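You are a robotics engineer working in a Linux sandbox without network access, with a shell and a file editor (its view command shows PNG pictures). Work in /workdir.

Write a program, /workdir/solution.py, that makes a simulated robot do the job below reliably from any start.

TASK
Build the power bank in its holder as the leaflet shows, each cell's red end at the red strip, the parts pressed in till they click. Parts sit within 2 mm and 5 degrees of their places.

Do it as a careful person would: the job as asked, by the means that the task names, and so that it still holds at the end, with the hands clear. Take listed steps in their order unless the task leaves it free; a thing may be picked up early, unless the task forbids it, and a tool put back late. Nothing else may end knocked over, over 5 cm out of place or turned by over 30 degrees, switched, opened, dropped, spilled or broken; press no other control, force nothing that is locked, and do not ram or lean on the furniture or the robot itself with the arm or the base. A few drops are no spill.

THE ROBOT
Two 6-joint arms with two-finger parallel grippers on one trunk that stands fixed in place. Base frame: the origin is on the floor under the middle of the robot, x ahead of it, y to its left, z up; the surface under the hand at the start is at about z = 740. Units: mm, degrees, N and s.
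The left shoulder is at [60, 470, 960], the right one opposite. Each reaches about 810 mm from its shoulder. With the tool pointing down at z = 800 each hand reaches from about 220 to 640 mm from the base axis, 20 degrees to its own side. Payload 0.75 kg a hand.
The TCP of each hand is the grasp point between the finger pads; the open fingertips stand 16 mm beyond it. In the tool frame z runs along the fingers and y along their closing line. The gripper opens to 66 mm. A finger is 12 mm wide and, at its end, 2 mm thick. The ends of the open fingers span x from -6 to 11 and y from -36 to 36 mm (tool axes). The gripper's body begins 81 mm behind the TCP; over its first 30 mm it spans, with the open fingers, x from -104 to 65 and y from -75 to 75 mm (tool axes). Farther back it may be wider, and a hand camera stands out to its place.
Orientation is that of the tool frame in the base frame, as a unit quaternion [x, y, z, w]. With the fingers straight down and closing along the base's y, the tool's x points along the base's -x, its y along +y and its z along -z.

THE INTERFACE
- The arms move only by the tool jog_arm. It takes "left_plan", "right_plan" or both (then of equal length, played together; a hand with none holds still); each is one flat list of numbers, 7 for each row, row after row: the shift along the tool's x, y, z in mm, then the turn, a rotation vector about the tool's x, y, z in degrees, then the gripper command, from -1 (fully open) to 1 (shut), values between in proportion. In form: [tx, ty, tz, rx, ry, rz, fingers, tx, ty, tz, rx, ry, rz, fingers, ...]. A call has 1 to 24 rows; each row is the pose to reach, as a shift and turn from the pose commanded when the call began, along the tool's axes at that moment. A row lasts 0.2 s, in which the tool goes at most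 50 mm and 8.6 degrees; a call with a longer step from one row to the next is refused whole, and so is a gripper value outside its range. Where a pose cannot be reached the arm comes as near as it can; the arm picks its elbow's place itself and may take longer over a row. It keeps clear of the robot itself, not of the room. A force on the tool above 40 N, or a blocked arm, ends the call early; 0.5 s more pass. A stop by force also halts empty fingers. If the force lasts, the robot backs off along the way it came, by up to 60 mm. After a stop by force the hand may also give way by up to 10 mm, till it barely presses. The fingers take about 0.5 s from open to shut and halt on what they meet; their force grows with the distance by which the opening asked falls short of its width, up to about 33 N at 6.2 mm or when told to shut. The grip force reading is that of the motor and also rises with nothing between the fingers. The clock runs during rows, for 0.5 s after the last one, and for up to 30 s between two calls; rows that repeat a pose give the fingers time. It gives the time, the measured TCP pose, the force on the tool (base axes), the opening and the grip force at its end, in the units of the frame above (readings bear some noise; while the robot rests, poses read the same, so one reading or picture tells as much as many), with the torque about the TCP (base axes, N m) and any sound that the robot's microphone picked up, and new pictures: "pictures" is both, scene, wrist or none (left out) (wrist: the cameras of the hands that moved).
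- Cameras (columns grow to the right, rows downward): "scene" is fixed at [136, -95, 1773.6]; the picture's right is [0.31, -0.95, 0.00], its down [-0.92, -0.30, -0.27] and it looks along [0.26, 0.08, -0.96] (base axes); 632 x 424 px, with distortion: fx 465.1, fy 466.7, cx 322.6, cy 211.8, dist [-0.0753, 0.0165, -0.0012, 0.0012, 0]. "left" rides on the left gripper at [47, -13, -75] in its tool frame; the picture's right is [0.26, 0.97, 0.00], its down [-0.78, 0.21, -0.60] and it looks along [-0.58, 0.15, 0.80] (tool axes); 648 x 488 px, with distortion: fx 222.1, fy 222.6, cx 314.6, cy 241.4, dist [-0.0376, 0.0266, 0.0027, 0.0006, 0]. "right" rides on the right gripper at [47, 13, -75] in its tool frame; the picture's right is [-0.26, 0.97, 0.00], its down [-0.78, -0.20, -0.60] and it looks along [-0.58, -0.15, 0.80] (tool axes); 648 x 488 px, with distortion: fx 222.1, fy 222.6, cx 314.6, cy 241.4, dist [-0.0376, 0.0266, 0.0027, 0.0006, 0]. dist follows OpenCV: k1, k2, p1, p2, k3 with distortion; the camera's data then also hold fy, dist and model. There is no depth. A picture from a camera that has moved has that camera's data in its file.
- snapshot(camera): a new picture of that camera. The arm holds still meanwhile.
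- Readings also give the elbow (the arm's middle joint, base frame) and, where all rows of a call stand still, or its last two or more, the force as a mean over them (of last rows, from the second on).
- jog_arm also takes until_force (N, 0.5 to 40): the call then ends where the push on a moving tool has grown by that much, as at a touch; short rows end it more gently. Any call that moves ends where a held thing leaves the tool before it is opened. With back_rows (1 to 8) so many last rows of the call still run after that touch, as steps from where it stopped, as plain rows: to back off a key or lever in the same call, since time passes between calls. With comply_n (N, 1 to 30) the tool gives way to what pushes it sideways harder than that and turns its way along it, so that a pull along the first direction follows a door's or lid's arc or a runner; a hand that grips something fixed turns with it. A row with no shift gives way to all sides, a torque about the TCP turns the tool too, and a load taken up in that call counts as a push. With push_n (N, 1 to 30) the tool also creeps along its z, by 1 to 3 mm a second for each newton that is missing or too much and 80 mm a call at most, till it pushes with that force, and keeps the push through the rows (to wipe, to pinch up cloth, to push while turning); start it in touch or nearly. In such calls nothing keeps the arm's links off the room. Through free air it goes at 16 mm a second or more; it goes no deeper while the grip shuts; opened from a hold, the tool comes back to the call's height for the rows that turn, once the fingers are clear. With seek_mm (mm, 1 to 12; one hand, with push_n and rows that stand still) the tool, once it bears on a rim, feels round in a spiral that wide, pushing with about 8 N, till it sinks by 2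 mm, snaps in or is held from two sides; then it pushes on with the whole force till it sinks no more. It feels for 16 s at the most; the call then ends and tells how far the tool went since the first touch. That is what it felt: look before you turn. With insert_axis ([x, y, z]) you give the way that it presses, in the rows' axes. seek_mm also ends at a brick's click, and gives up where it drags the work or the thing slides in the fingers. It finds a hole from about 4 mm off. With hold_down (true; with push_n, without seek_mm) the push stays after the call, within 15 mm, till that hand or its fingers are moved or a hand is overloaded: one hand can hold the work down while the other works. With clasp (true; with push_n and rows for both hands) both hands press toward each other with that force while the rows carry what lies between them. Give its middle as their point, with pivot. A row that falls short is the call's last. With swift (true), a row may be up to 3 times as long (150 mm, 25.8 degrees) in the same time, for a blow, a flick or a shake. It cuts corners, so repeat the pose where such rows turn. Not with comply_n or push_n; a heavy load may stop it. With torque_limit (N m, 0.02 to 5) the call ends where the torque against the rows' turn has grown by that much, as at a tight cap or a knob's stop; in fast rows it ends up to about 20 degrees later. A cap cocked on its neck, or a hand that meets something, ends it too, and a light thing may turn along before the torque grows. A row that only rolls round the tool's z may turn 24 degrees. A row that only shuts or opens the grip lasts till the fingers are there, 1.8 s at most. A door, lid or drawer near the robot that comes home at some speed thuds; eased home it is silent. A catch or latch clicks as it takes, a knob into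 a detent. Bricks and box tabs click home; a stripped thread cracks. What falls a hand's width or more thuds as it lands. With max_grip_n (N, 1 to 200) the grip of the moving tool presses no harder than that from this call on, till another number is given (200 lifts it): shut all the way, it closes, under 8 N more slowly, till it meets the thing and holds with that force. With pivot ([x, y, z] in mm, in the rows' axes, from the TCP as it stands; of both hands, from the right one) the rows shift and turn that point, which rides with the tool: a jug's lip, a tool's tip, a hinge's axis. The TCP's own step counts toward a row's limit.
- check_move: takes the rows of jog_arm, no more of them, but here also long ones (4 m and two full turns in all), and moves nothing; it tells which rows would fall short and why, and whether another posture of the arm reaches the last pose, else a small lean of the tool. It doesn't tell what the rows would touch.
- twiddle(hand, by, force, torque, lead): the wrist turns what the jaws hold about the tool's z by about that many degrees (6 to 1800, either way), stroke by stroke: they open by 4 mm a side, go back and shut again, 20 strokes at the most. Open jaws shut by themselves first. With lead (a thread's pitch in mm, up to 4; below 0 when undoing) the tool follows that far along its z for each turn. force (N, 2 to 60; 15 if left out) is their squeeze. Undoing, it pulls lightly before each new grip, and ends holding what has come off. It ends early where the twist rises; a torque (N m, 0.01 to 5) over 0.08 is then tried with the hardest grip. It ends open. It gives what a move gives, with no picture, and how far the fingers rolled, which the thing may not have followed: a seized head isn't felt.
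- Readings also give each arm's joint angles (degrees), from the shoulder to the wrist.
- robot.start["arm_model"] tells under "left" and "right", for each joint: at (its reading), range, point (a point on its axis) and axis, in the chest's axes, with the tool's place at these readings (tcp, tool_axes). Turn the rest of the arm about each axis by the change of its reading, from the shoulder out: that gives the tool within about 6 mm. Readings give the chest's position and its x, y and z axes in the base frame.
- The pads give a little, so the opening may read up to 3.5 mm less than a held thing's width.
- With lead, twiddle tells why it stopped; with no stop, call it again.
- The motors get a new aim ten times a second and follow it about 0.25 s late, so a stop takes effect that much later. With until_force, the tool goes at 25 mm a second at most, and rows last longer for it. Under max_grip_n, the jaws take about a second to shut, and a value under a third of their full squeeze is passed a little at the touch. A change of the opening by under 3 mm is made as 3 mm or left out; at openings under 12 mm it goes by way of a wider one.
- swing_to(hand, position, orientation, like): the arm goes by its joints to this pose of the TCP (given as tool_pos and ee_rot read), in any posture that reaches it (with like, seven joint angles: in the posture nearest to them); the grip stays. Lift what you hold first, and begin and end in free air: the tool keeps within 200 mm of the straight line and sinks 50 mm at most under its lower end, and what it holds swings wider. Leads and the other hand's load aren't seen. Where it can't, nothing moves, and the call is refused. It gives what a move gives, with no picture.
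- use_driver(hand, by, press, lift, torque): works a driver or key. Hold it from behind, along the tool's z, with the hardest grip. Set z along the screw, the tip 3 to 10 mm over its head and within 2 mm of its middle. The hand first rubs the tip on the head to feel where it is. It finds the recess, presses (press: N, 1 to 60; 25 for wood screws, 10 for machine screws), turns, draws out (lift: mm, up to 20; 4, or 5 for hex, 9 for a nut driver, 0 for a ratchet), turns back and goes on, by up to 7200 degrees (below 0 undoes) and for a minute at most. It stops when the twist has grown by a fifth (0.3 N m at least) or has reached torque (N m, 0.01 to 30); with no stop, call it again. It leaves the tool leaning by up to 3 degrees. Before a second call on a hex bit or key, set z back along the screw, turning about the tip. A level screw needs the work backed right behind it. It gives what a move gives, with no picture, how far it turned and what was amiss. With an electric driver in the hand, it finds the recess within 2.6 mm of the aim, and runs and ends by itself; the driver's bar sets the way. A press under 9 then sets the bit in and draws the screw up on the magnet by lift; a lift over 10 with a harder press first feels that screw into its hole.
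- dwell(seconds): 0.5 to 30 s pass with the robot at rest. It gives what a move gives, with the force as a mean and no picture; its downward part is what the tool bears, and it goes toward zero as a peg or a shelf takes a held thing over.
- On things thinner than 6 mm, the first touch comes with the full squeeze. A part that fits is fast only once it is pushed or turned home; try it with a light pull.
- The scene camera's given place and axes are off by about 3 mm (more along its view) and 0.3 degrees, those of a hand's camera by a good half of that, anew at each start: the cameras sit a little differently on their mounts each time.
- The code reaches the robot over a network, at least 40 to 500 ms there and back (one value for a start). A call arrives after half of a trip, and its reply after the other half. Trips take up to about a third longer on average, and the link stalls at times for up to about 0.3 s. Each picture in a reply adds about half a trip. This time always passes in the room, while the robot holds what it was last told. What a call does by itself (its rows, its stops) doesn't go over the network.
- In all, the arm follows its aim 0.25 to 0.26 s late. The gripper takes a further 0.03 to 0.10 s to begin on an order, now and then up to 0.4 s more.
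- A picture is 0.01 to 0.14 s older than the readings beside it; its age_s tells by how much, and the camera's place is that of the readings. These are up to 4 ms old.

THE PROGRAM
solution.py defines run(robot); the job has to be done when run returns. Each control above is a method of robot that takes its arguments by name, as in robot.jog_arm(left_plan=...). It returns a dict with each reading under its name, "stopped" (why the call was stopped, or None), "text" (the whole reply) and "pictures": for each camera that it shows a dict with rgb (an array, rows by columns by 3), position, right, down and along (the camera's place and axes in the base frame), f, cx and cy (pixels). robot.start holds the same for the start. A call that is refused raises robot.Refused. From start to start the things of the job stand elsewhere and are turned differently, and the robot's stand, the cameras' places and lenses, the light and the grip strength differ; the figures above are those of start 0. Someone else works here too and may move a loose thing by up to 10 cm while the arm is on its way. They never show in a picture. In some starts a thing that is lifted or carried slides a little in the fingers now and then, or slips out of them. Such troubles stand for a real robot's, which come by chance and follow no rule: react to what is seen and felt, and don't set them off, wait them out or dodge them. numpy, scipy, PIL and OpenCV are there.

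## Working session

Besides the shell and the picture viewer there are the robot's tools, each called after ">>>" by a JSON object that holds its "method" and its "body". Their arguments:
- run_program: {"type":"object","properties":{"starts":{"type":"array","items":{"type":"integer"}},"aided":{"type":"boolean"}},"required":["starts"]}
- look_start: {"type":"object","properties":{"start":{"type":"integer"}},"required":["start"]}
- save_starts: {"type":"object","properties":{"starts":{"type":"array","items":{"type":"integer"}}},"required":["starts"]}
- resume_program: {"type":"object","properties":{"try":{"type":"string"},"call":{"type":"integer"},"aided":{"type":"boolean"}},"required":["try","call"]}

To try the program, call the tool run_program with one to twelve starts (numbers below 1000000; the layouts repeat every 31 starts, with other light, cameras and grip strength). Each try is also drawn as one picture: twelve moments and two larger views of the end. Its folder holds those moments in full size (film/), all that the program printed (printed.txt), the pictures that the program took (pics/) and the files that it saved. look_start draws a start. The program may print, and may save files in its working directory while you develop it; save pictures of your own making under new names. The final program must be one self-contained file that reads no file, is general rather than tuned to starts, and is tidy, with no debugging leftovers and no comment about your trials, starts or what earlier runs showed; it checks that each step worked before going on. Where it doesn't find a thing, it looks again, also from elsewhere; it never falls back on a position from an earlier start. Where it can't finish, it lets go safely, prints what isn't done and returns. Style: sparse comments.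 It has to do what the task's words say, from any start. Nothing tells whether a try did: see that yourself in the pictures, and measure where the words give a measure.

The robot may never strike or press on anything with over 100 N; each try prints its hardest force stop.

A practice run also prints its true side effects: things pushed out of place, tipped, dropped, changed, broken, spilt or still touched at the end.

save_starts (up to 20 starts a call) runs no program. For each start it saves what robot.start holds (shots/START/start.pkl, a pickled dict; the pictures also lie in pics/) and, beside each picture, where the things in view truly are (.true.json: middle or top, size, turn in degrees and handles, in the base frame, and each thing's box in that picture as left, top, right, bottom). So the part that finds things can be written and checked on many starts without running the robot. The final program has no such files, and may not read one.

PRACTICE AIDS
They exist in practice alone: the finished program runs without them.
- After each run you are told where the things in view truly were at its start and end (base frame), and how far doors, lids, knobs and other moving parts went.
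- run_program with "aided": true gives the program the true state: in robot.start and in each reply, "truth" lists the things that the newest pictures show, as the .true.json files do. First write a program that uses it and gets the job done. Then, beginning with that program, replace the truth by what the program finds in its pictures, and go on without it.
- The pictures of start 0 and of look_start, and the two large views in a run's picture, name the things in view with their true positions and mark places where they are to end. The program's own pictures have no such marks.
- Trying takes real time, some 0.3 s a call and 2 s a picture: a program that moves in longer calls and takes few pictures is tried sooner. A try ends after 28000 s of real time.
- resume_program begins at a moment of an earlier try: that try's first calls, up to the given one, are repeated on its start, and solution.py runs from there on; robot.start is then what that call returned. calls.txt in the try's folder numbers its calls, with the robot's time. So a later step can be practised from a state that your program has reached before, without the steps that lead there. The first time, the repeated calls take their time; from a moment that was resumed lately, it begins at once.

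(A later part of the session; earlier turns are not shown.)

```bash
cd /workdir && wc -l src/* && cat src/hh_awkward.py && cat mk e
```

```text
   185 src/a_geom.py
    99 src/b_models.py
   322 src/c_vision.py
   232 src/d_arm.py
   252 src/e_parts.py
   354 src/f_bench.py
   142 src/g_plan.py
   408 src/h_hands.py
    85 src/hh_awkward.py
   139 src/i_lid.py
   159 src/j_job.py
  2377 total


# ---------------------------------------------------------------- parts that lie where no proper grip gets at them

def set_down(bench, arm):
    """Puts the held part on a free spot of the table, as it is held."""
    around, grid = bench.obstacles(), np.mgrid[-180:60:20, -280:281:20, 0:1].reshape(3, -1).T + bench.holder.T[:3, 3]
    ways = [shifted(turned(arm.tool, Z * yaw, arm.tip), -arm.tip) for yaw in (0, -30, 30, -60, 60, -90, 90)]
    spots = np.vstack([shifted(T, grid + Z * (0.5 - lowest(bench.loaded(arm, T)))) for T in ways])
    strains = bench.strain(arm, spots)
    for room, limit in ((25, 1), (14, 3), (7, 8), (2, 30)):
        for T in (spots[k] for k in np.argsort(strains) if strains[k] < limit):
            if clearance(bench.loaded(arm, T)[::-1], around, room) >= room:
                bench.travel(arm, hover(arm, T, 25))
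                glide(arm, T, step=3, free=False)
                let_go(arm, 10)
                return rise(arm, 40)
    raise Setback('no spot is free')


def fetch(bench, part):
    """Pinches a part in whatever way works and puts it down where there is room; false if there is no way."""
    around, points, options = bench.obstacles(part), apply(part.T, part.shape.points), []
    for arm, up in itertools.product(bench.arms, np.arange(0, min(part.middle[2] - part.foot - 0.5, 5), 1.5)):
        for T, cost in zip(*stances(bench, arm, part.middle + Z * up)):
            width, (x, y, z) = np.ptp(points @ T[:3, 1]), np.abs(T[:3, 1] @ part.T[:3, :3])
            if max(x, y, z, np.hypot(x, y) * (part.kind.axis is not None)) > 0.93:  # pinched askew, it would shoot away
                options.append((cost + width / 2 + up, Step('pick', arm, inv(part.T) @ T, width, part.T)))
    for room, (_, step) in itertools.product((3, 0.2), sorted(options, key=lambda option: option[0])):
        if clearance(hand(part.T @ step.grip, step.width + part.kind.room)[::-1], around, room) >= room:
            bench.tried.append((step.arm, part.T @ step.grip))
            bench.park(bench.other(step.arm))
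            grasp(bench, part, step)
            step.arm.width = max(step.arm.opening + 1, 6)
            check_grip(step.arm)
            lift(bench, step.arm)
            set_down(bench, step.arm)
            return True
    return False


def shoves(part):
    """Where the tips may be set to slide a part, which way, and how hard they bear down: behind a cell, on top of a block."""
    if part.name != 'cell':
        return [(part.middle + Z * (part.middle[2] - part.foot + 2), turn(Z * yaw) @ X, 5) for yaw in range(0, 360, 30)]
    frame = flat(*part.middle, heading(part.T[:3, 0]))
    ways = [((-40, y, -2), X) for y in (0, -3, 3, -6, 6)] + [((x, -17, -2), Y) for x in (0, -27, 27)]
    return [(apply(frame, np.multiply(point, (side, side, 1))), frame[:3, :3] @ way * side, 0) for point, way in ways for side in SIDES]


def shove(bench, part):
    """Slides a part with shut fingers to where there is more room; false if there is no way."""
    around, options = [b for b in bench.obstacles(part) if norm(b.middle - part.middle) < b.shape.radius + 220], []
    skin = np.vstack([apply(b.T, b.shape.skin[::5]) for b in hand(np.eye(4), 0)])
    spine = part.middle + np.outer(np.linspace(-0.75, 0.75, 5), part.T[:3, 0] * part.shape.high[0])

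    def room(shift):
        return clearance([Body(part.shape, shifted(part.T, shift))], around, 1)

    def trouble(shift):
        free = np.min([b.distances(spine + shift + 18 * Z, 30) for b in around], 0)
        return max(min(norm((part.middle + shift - arm.shoulder)[:2]) for arm in bench.arms) - 640, 0) / 4 - (free.max() + free.mean()) / 2
    for (tip, way, force), arm in itertools.product(shoves(part), bench.arms):
        T, cost = stances(bench, arm, tip)
        for shift in np.outer(range(0, 100, 15), way):
            points = skin @ T[:, :3, :3].swapaxes(1, 2) + T[:, None, :3, 3] + shift
            tight = 4 - np.min([b.distances(points, 4).min(1) for b in around], 0)
            cost = np.maximum(cost, strain(arm.joints_for(shifted(T, shift))) + tight ** 3)
            T, cost = T[cost < 30], cost[cost < 30]
            if not len(T) or room(shift + Z) < min(room(Z), 0) - 1 or not bench.on_mat(part.middle + shift) and shift[0] < 0:
                break
            if trouble(shift) < trouble(0 * Z) - 1:
                own = trouble(shift) + norm(shift) / 30 + norm(np.cross(tip - part.middle, way)) / 4
                options += [(own + cost[k] / 3, arm, T[k], shift, force) for k in np.argsort(cost)[:8]]
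    for _, arm, T, shift, force in sorted(options, key=lambda option: option[0]):
        if all(clearance(hand(shifted(T, s), 0), around, 2) > 1.5 for s in [*np.linspace(shift, 0, 7), 20 * Z, shift + 20 * Z]):
            bench.tried.append((arm, T))
            bench.park(bench.other(arm))
            T = reach(bench, part, Step('shove', arm, inv(part.T) @ T, 0, part.T), 0)
            for arm.push, end in ((-force * Z, T), (unit(shift) * force / 2 - force * Z, shifted(T, shift))):
                glide(arm, end, step=3, free=False)
            arm.push, part.T = np.zeros(3), shifted(part.T, shift)
            rise(arm, 40)
            return True
    return False
#!/bin/bash
# mk runner "cfg dict"
cd /workdir; echo "CFG=dict($2)" > /tmp/cfg.py; python dev/build.py dev/rec.py dev/trace.py /tmp/cfg.py dev/$1.py; python -c "import solution"
#!/bin/bash
(cat /workdir/dev/ed.py; cat) | python -
```

```bash
cd /workdir && cat src/h_hands.py
```

```text
# ---------------------------------------------------------------- taking and leaving parts

FORCES = (10, 18, 25, 31, 37)
DITHERS = np.array([(0, 0, 0), (0, 0, 0), (0.7, 0, 0), (-0.7, 0, 0), (0, 0.7, 0), (0, -0.7, 0)])
PRESSED_FROM_ABOVE = {'cell': (8, [(x, 0, 8.1) for x in (0, -12, 12)]), 'charger': (0, [(0, y, -0.35) for y in (3, 6, 1)])}


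def hover(arm, T, height):
    """Joint angles above a pose, drawn in toward the shoulder where the arm would be too straight."""
    inward = unit((arm.shoulder - T[:3, 3]) * (1, 1, 0))
    q = arm.joints_for(np.array([shifted(T, Z * height + inward * d) for d in range(0, 60, 3)]))
    return q[(strain(q) + np.arange(len(q)) * 0.5).argmin()]


def glide(arm, T, pictures='none', step=5, free=True):
    return move({arm: arm.line(T, step)}, pictures, free)


def rise(arm, height, pictures='none'):
    """Straight up out of the work, then on to a height."""
    path = np.vstack([arm.line(shifted(arm.tool, Z * min(height, 18)), 5), hover(arm, arm.tool, height)])
    return move({arm: path}, pictures, free=False)


def settle_at(arm, T, within=0.6, tries=3):
    for _ in range(tries):
        if norm(arm.tip - apply(T, TIP)) > within:
            move({arm: arm.joints_for(T)})


def descend(arm, T, up):
    """Comes down onto a pose, and anew from a little above it where the sticky joints leave the tips off it."""
    for attempt in range(3):
        if attempt:
            glide(arm, shifted(T, up * 3.5), step=3)
        glide(arm, T, step=3)
        miss = arm.tip - apply(T, TIP)
        if -2 < miss @ up < 0.7 and norm(np.cross(miss, up)) < 1.3:
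            return
    if miss @ up > 1:
        glide(arm, shifted(T, -up), step=3, free=False)


def squeeze(arm, grip, pictures='none'):
    arm.grip = grip
    return send({arm: [arm.aim] * 3}, pictures)


def let_go(arm, room=8):
    """Opens the fingers; where they would wedge between the neighbours and take those along, less widely."""
    part = arm.held
    part.T, arm.held = arm.tool @ arm.hold, None
    for _ in range(3):
        squeeze(arm, arm.width + room)
        if arm.opening > min(arm.grip, OPEN) - 1:
            return
        room = max(arm.opening - arm.width - 1, 2)
        squeeze(arm, 0)
        if part.name == 'cell' and room == 2:
            glide(arm, shifted(arm.tool, Z * 3), step=2, free=False)
    squeeze(arm, arm.width + 2)


def in_hand(bench, arm, loose):
    """How a held part may shift. Its own hand sees a thin one only edge-on, and cannot tell a small one's distance or turn."""
    axes, kind = arm.tool[:3, :3].T, arm.held.kind
    if kind.small and loose < 3:
        across = unit(np.cross(axes[1], arm.tip - arm.camera_at(arm.q)[:3, 3]))
        return freedom([arm.held], arm.tip, [1.5 * loose * across, 0.2 * axes[1]], 0)
    loose = 0.05 if kind.thin and arm.width < 5 and not bench.witness else loose
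    return freedom([arm.held], arm.tip, axes * [[1.5 * loose], [0.2], [1.5 * loose]], axes * [[0.7], [3 * loose], [0.7]])


def gripped(arm):
    return max(arm.width - 4, 0.35) < arm.opening < arm.width + (-0.1 if arm.held.kind.small else 2.5)


def check_grip(arm):
    if not gripped(arm):
        raise Setback(f'the {arm.held.name} is not in the fingers as it should be')


def views_for(bench, arm):
    """The hand's view and that of the other hand if it watches, with the freedom of the latter."""
    views = [bench.view(a) for a in (arm, bench.witness) if a]
    return views, [freedom([v], arm.tip, 0.4, 0.15) for v in views[1:]]


def find_hold(bench, arm, loose=1.0):
    """Fits the held part in the pictures."""
    check_grip(arm)
    (views, freedoms), part = views_for(bench, arm), arm.held
    for size, reaches in ((loose, (10 * len(views), 5, 3)), (3, (30, 10, 5, 3))):
        bodies = bench.scene([part])
        Fit([(view, bodies) for view in views], [in_hand(bench, arm, size)] + freedoms, reaches)
        if share(part) > 0.35:
            arm.hold = inv(arm.tool) @ part.T
            return
    raise Setback(f'the {part.name} is not seen in the fingers')


def take_bearing(bench, arm, marks, size=1.0):
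    """Fits the given things and the held part in the pictures, and corrects the arm's pose by them."""
    (views, freedoms), held = views_for(bench, arm), [arm.held] if arm.held else []
    view, camera, places, bodies = views[0], views[0].T, [b.T for b in marks], bench.scene(marks + held)
    freedoms += [freedom([view] + view.fingers + held, arm.tip, size, size / 3)] + [in_hand(bench, arm, 0.4) for _ in held]
    freedoms += [freedom([b], b.middle, 0.5 if b is bench.holder else 0.25, (0, 0, 0.3)) for b in marks[1:]]
    Fit([(v, bodies) for v in views], freedoms, (20, 8, 3) if size > 2 else (9, 5, 3))
    for body, T in zip(marks, places):
        body.T = T
    if sum(b.support for b in marks) < max(100, 0.25 * sum(b.seen for b in marks)):
        return False
    if held and share(arm.held) > 0.3:
        arm.hold = inv(view.T @ inv(camera) @ arm.tool) @ arm.held.T
    arm.local = view.T @ inv(camera) @ arm.local
    return True


def post_witness(bench, arm, place, marks):
    """Sends the other hand to watch a long part from the side as it goes in."""
    other, target = bench.other(arm), place[:3, 3] + Z * 15
    away = unit((target - other.shoulder) * (1, 1, 0))
    across = unit(np.cross(place[:3, 0], Z))
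    busy = bench.loaded(arm, arm.tool) + bench.loaded(arm, place @ inv(arm.hold))
    _, q = bench.viewpoint(other, target, 200, across * np.sign(across @ away) + 0.4 * away - Z * 1.1, busy)
    if q is not None:
        bench.travel(other, q, 'wrist')
        if take_bearing(bench, other, marks, 3):
            bench.witness = other


def reach(bench, part, step, opening, up=Z, depth=0):
    """Steers the fingers to their place at a part by sight, and gives the pose that they were to take."""
    arm, others, views = step.arm, bench.things(part), []
    goal = leaned(part.T @ step.grip, step.lean)
    aside = goal[:3, :2] @ (-22, -24 * arm.sign) * (1, 1, 0)
    arm.grip = min(step.width + 24, OPEN)
    bench.travel(arm, hover(arm, shifted(goal, aside), 42), 'wrist')
    for size, height in ((4, 18), (1.5, 5)):
        views.append(bench.view(arm))
        views[-1].cover(others)
        refine(part, views, others, size, (20, 8, 3) if size > 2 else (10, 5, 3), True)
        goal = leaned(part.T @ step.grip, step.lean)
        if max(part.score, share(part) * part.kind.thin) < 0.4 or not np.isfinite(strain(arm.joints_for(goal))):
            raise Setback(f'the {part.name} is not where it was')
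        arm.grip = opening
        glide(arm, shifted(goal, up * height), 'wrist' if size > 2 else 'none')
    settle_at(arm, shifted(goal, up * height), 1.2, 1)
    descend(arm, shifted(goal, -Z * depth), up)
    return goal


def grasp(bench, part, step, giver=None):
    arm = step.arm
    part.T = part.kind.likes(giver.tool @ giver.hold if giver else part.T, step.T)
    up, depth = (-(part.T @ step.grip)[:3, 2], 1) if giver else (Z, 2 * part.prone)
    goal = reach(bench, part, step, step.width + part.kind.room, up, depth)
    off = inv(arm.tool) @ goal
    off = shifted(turned(np.eye(4), Y * turn_of(off), TIP), (apply(off, TIP) - TIP) * (1, 0, 1))
    arm.held, arm.hold, arm.width = part, off @ inv(step.grip), step.width
    squeeze(arm, 0)


def lift(bench, arm, pictures='none'):
    """Raises the held part, after sliding it out where it lies under the lid's rim."""
    def room(shift, bodies):
        return clearance(bench.loaded(arm, shifted(arm.tool, shift))[::-1], bodies, 3)
    lid, around = [bench.named('lid')], bench.obstacles()
    if room(12 * Z, lid) < 1.5:
        shifts = (turn(Z * yaw) @ X * far + Z for far in range(6, 70, 6) for yaw in range(0, 360, 30))
        free = (s for s in shifts if room(s + 12 * Z, lid) > 2.9 and min(room(s * (u, u, 1), around) for u in (0.5, 1)) > min(room(Z, around), 0) - 1)
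        glide(arm, shifted(arm.tool, next(free, Z)), step=3, free=False)
    rise(arm, 35, pictures)


def pick(bench, part, step, giver=None):
    arm = step.arm
    grasp(bench, part, step, giver)
    if part.name == 'torch' and step.width < 13 and (arm.opening > 9.9) != (step.width > 11):  # its sides differ too little for the camera
        arm.hold, arm.width = arm.hold @ flat(0, 0, 0, 90), 22 - step.width
    check_grip(arm)
    if giver:
        let_go(giver, 14)
        glide(giver, giver.tool @ pose(-Z * 45), step=10, free=False)
        bench.park(giver)
        rise(arm, 5, 'wrist')
    else:
        lift(bench, arm, 'wrist')
    find_hold(bench, arm)


def hand_over(bench, part, step):
    bench.travel(step.arm, step.T @ inv(step.arm.hold))
    check_grip(step.arm)
    pick(bench, part, step.taker, step.arm)


def rest(bench, part, step):
    """Puts the held part down on the lid, to take it anew."""
    arm = step.arm
    bench.travel(arm, hover(arm, step.T @ inv(arm.hold), 15), 'wrist')
    check_grip(arm)
    if not take_bearing(bench, arm, [bench.named('lid')], 3):
        bench.parts.remove(bench.named('lid'))
        raise Setback('the lid is not where it was')
    glide(arm, shifted(step.T, Z * 4) @ inv(arm.hold))
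    glide(arm, shifted(step.T, -Z * 0.8) @ inv(arm.hold), step=2, free=False)
    let_go(arm, 10)
    part.T = resting(part.shape, part.T, apply(step.T, part.shape.points)[:, 2].min())
    rise(arm, 35)


def load(arm, forces):
    """Bears down with the tips, which are in touch, by steps of force till something clicks; then eases off again."""
    start, tip, lead, low = arm.aim, arm.tip, arm.give(arm.q, -Z), 0
    with contextlib.suppress(Setback):
        for force in forces:
            if not arm.link.clicked:
                send({arm: start + np.outer(np.linspace(low, force, 4)[1:], lead)})
                low = force
        if low:
            send({arm: start + np.outer((low / 2, 0), lead)})
    if arm.tip[2] > tip[2] + 10:
        arm.steady()


def stances(bench, arm, tip):
    """The tool's poses with its tips at a point and its jaws about level, and their costs."""
    R = turn(Z * heading(tip - arm.shoulder)) @ STANCES[np.abs(STANCES[..., 2, 1]) < 0.3]
    T = pose(tip - R @ TIP, R)
    cost = bench.strain(arm, T) + (T[:, 2, 1] / 0.2) ** 2
    ok = (cost < 40) & ((T[:, 2, :3] @ PALM.points.T).min(1) + T[:, 2, 3] > TABLE + 6)
    return T[ok], cost[ok]


def pressing(bench, points):
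    """The arm that reaches some points best with shut fingers, and its pose at the first of them."""
    def cost(option):
        arm, T = option
        return max(strain(arm.joints_for(shifted(T, p - points[0]))) for p in points) + \
            (angle_between(T[:3, 2], -Z) / 20) ** 2 + 0.5 * (arm.q[1] < 0)
    arm, T = min(((arm, pointed(arm, points[0], tilt)) for arm in bench.arms for tilt in range(0, 52, 4)), key=cost)
    arm.grip = 0
    return arm, T


def touch(bench, arm, T, marks):
    """Sets the fingers' ends on the surface at the tips of a pose."""
    T = shifted(T, Z * (5 * abs(T[2, 0]) + 2 * abs(T[2, 1])))
    if gap(arm.tool, T)[0] > 35:
        bench.park(bench.other(arm))
        bench.travel(arm, shifted(T, Z * 10), 'wrist')
    else:
        glide(arm, shifted(T, Z * 8), 'wrist')
    if arm.opening > arm.grip + 3:
        arm.grip = arm.opening + 4
        raise Setback('something is between the fingers')
    if not take_bearing(bench, arm, marks, 2.5):
        raise Setback('the work is not seen')
    glide(arm, shifted(T, Z * 4), step=2)
    settle_at(arm, shifted(T, Z * 4), 0.8)
    glide(arm, shifted(T, -Z * 2), step=2, free=False)
    return T


def press(bench, arm, T, marks):
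    """Presses on a part that lies in its place; true if it clicks."""
    bench.link.listen()
    touch(bench, arm, T, marks)
    load(arm, FORCES)
    rise(arm, 20)
    return bench.link.clicked


def press_home(bench, part, place, arm=None, tries=3):
    """Presses a part down into its place, with the arm that stands over it or else the best one; true if it clicks."""
    grip, points = PRESSED_FROM_ABOVE.get(part.name, (0, [Z * part.shape.middle[2]]))
    points = apply(place, part.shape.middle) + np.array(points[:tries])
    if arm:
        T = arm.tool
    else:
        options = [(cost + (angle_between(T[:3, 2], -Z) / 20) ** 2 - 100 * abs(T[1, 1]), arm, T)
                   for arm in bench.arms for T, cost in zip(*stances(bench, arm, points[0]))]
        _, arm, T = min(options, key=lambda option: option[0])
    arm.grip = grip
    clicked = any(press(bench, arm, shifted(T, point - apply(T, TIP)), bench.landmarks(part)) for point in points)
    rise(arm, 30)
    return clicked


def line_up(bench, arm, marks, T):
    """Brings the held part to a pose by what the camera shows."""
    for _ in range(2):
        check_grip(arm)
        take_bearing(bench, arm, marks)
        goal = T @ inv(arm.hold)
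        if norm((arm.tip - apply(goal, TIP)) * (1, 1, 0.3)) < 0.8 and gap(arm.tool, goal)[1] < 1:
            return
        glide(arm, goal, step=3)
        settle_at(arm, goal, 0.7, 2)


def offset_in_touch(bench, arm, marks, place):
    """How far the held part's middle and its ends are from their places; since it touches, it cannot be lower than those."""
    check_grip(arm)
    take_bearing(bench, arm, marks)
    T, shape = arm.tool @ arm.hold, arm.held.shape
    ray = apply(T, shape.middle) - arm.camera_at(arm.q)[:3, 3]
    T = shifted(T, ray / ray[2] * np.clip(place[2, 3] - T[2, 3], 0, 4))
    arm.hold = inv(arm.tool) @ T
    points = np.outer((0, -1, 1), X * shape.high[0])
    return apply(T, points) - apply(place, points)


def way_in(part, place, drop, outward):
    """The legs by which a part goes into its place from just above it: each a row of poses and a force to bear with."""
    entry = part.kind.entry
    if part.name == 'cell':  # the red end first, and against its strip
        stops = (-3.5, 8, entry + 8), (-3.5, 8, entry + 0.5), (2, 8, entry + 0.5), (2, 4, entry - 5), (0, 2, drop)
        return [([shifted(nosed(place, angle), (x, 0, z)) for x, angle, z in stops], 0 * Z)]
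    if 'strip' in part.name:  # down on the ribs, and along them to the wall
        legs = ([(-1.2, entry + 2.5), (-1.2, entry - 1)], 0, 0), ([(-0.5, entry - 1.5)], 0.5, 1.5), ([(0.5, entry - 2)], 2, 1.5), ([(0.3, drop)], 1, 1.5)
        return [([shifted(place, (outward * x, 0.7, z)) for x, z in stops], outward * X * aside - Z * down) for stops, aside, down in legs]
    return [([shifted(place, Z * z) for z in [entry + 2.5, entry - 3] + [drop - 1] * part.kind.thin], 0 * Z)]


def follow(arm, legs, shift):
    """Takes the held part slowly along legs."""
    for poses, arm.push in legs:
        tools = [arm.tool] + [shifted(T, shift) @ inv(arm.hold) for T in poses]
        move({arm: np.vstack([arm.line(B, 2, A) for A, B in zip(tools, tools[1:])])}, free=False)
    arm.push = np.zeros(3)


def lower(bench, arm, marks, place, drop):
    """Lowers the held part into its place, and presses a small one home; false if that does not work."""
    part, kind, pressed = arm.held, arm.held.kind, 0
    legs = way_in(part, place, drop, np.sign(place[0, 3] - bench.shell.T[0, 3]))
    above = legs[0][0].pop(0)
    glide(arm, shifted(above, Z * 5) @ inv(arm.hold), 'wrist')
    for dither in DITHERS:
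        line_up(bench, arm, marks, shifted(above, dither))
        follow(arm, legs, dither)
        load(arm, [4] * (part.name != 'cell'))
        off = offset_in_touch(bench, arm, marks, place)
        if bench.link.clicked or norm(off[0, :2]) < 2 + kind.thin / 2 and off[0, 2] < drop + 3.5 + kind.thin and \
                off[:, 2].max() < (kind.entry - 1.2 if kind.thin else max(drop + 5, kind.entry - 4)):
            load(arm, FORCES if kind.small else FORCES[:kind.thin])
            pressed += 1
            if bench.link.clicked or not kind.small:
                return True
        glide(arm, shifted(arm.tool, Z * (kind.entry + 4 - off[:, 2].min())), 'wrist', 3, False)
        if pressed == 3:
            break
    if part.name == 'button' and pressed == 3:  # its ends look alike, but only one of them fits
        arm.hold, part.symmetries = arm.hold @ (kind.symmetries[1] if (arm.tool @ arm.hold)[2, 2] > 0 else UPRIGHT), kind.symmetries[::2]
    else:
        part.failures += 1 + kind.small
    return False


def seat(bench, part, step):
    arm, kind, marks, hold = step.arm, part.kind, bench.landmarks(part), step.arm.hold
    bench.travel(arm, hover(arm, step.T @ inv(hold), kind.entry + 22), 'wrist')
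    find_hold(bench, arm)
    if not take_bearing(bench, arm, marks, 3):
        raise Setback('the shell is not seen')
    if kind.thin:
        post_witness(bench, arm, step.T, marks)
        find_hold(bench, arm)
    place = nosed(kind.likes(step.T, step.T @ inv(hold) @ arm.hold), -kind.nose / 2)
    drop = drop_for(bench, part, place @ inv(arm.hold), arm.width, 3) if kind.entry > 5 else 0
    if drop is None or not np.isfinite(strain(arm.joints_for(place @ inv(arm.hold)))) or gap(hold, arm.hold)[1] > 12:
        raise Setback(f'the {part.name} has shifted in the fingers')
    bench.link.listen()
    if not lower(bench, arm, marks, place, drop):
        raise Setback(f'the {part.name} does not go in')
    let_go(arm, 8 if kind.thin else 4)
    rise(arm, 20)
    arm.steady()
    if kind.thin or bench.link.clicked:
        rise(arm, 30)
    elif not press_home(bench, part, place, arm):
        raise Setback(f'the {part.name} does not click')
    part.T = place
    if kind.thin and not in_place(bench, part):
        raise Setback(f'the {part.name} is not in its place')
    part.seated = True


def overhang(part, place):
    """How far the two ends of a long part are from their places."""
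    ends = np.outer(SIDES, np.eye(3)[part.shape.high.argmax()] * (part.shape.high.max() - 2))
    return apply(inv(place) @ part.T, ends) - ends


def in_place(bench, part):
    """Tells by a look whether a part stands where it has been put."""
    place, across = part.T, part.T[:3, 1] * part.kind.thin
    view = bench.look(part.middle, 130, across * np.sign(across @ (part.middle - bench.shell.middle)) - 1.2 * Z)
    Fit([(view, bench.scene(bench.landmarks() + [part]))],
        [freedom([view], part.middle, 3, 1), freedom([part], part.middle, 1.5, 1.5)], (20, 8, 3))
    view.cover(bench.things(part))
    shows = share(part) > 0.4 and (part.kind.thin or part.kind.marks.agreement(part.T[None], [view])[0][0] > 0.2)
    off, part.T = overhang(part, place), place
    return shows and norm(off).max() < 2.5 + 2 * (not part.kind.thin)
```

```bash
cd /workdir && cat src/j_job.py
```

```text
# ---------------------------------------------------------------- the job

def prepare(bench):
    for arm in bench.arms:
        arm.steady()
        bench.park(arm)
        bench.find_mount(arm)
    bench.find_holder()
    for arm in bench.arms:
        bench.tour(arm)
    views = bench.survey()
    bench.sight_afar(views)
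    bench.take_stock(views)


def locate(bench, name):
    """The next loose part of a kind, made sure of by a close look."""
    for slant in ((0, 0), (0.6, 0), (0, 0.6), (0, -0.6), None):
        for _ in range(4):
            loose = [p for p in bench.parts if p.name == name and not p.seated]
            if not loose:
                break
            part = min(loose, key=lambda p: norm(p.middle - bench.holder.middle) + 500 * p.failures)
            if bench.examine(part):
                return part
            bench.parts.remove(part)
            bench.look_round(part.middle)
        if slant:
            bench.take_stock(bench.survey(slant))
    raise GiveUp(f'no {name} was found')


def recover(bench):
    """Gets both hands into free air after a setback, and gives the parts that they have lost."""
    lost = []
    for arm in bench.arms:
        arm.push = np.zeros(3)
        if arm.held and (not gripped(arm) or arm.held is bench.other(arm).held and gripped(bench.other(arm))):
            part = arm.held
            let_go(arm, 14)
            lost += [part] * (part is not bench.other(arm).held)
    for arm in sorted(bench.arms, key=lambda arm: arm.held is not None):
        if arm.tip[2] < TABLE + 70:
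            rise(arm, 40)
        arm.steady()
        if not arm.held:
            bench.park(arm)
    return lost


def missing_clicks(bench):
    return sum(p.seated and not p.kind.thin for p in bench.parts) - bench.link.clicks


def lies_in(part, place):
    off = overhang(part, part.kind.likes(place, part.T))
    return norm(off[:, :2]).max() < 6 and off[:, 2].max() < 15


def put_in(bench, name, place):
    """Takes a part to its place step by step, planning anew after each, till it is seated."""
    part, amiss, stuck, bench.tried = None, False, 0, []
    for _ in range(40):
        try:
            if amiss:
                part, amiss = None, False
                for lost in recover(bench):
                    bench.parts.remove(lost)
                    bench.look_round(lost.middle * (1, 1, 0) + Z * TABLE)
            if not bench.named('lid'):
                locate(bench, 'lid')
            bearer = next((arm for arm in bench.arms if arm.held), None)
            part = bearer.held if bearer else part or locate(bench, name)
            if name == 'lid':
                return close(bench, part, place)
            goal = bench.shell.T @ place
            if not bearer and lies_in(part, goal) and (missing_clicks(bench) < 0 or name == 'cell' and press_home(bench, part, goal)):
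                part.T, part.seated = goal, True
                return
            steps = Planner(bench, part, goal).plan()
            if bearer and (steps is None or part.failures > 1):
                set_down(bench, bearer)
                part.failures, part = 0, None
            elif steps is None:
                part.failures += 1
                if part.failures > 1:
                    stuck += not (part.kind.small and fetch(bench, part) or not part.kind.thin and shove(bench, part))
                    part.failures = 1
                if stuck > 2:
                    raise GiveUp(f'there is no way to take the {name} to its place')
                part = None
            else:
                step = steps[0]
                bench.tried += [(s.arm, leaned(s.T @ s.grip, s.lean)) for s in (step, step.taker) if s]
                bench.park(bench.other(step.arm))
                {'pick': pick, 'rest': rest, 'pass': hand_over, 'seat': seat}[step.what](bench, part, step)
                if part.seated:
                    return
        except Setback:
            amiss = True
    raise GiveUp(f'the {name} would not go in')


def look_over(bench):
    """After a pop: presses home again what still lies in its place, and takes the others for lost."""
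    seated = sorted((p for p in bench.parts if p.seated and not p.kind.thin), key=lambda p: (p.name == 'charger', -p.middle[1]))
    for part in seated:
        with contextlib.suppress(Setback):
            if missing_clicks(bench) > 0:
                recover(bench)
                if not in_place(bench, part):
                    bench.parts.remove(part)
                    bench.look_round(part.middle)
                elif part.name != 'charger' or all(p.name != 'gauge' for p in seated):
                    press_home(bench, part, part.T, tries=1)


def undone(bench):
    """The steps whose parts are not in their places."""
    return [(name, place) for name, place in STEPS if not any(
        p.seated and p.name == name and norm(p.middle - apply(bench.shell.T @ place, p.shape.middle)) < 10 for p in bench.parts)]


def build(bench):
    prepare(bench)
    for _ in range(2 * len(STEPS)):
        put_in(bench, *undone(bench)[0])
        if not undone(bench):
            return
        look_over(bench)


def withdraw(bench):
    """Leaves the hands empty and clear of the work."""
    for _ in range(3):
        try:
            recover(bench)
            for arm in bench.arms:
                if arm.held:
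                    set_down(bench, arm)
                    bench.park(arm)
            return
        except Setback:
            continue


def run(robot):
    bench = Bench(robot)
    try:
        build(bench)
    except (GiveUp, Setback) as trouble:
        print(f'Stopped, since {trouble}.')
    withdraw(bench)
    if undone(bench):
        print(f'Not put in: {", ".join(name for name, _ in undone(bench))}.')
    else:
        print('The power bank is built' + (', but a part in it has come loose.' if missing_clicks(bench) > 0 else '.'))
```

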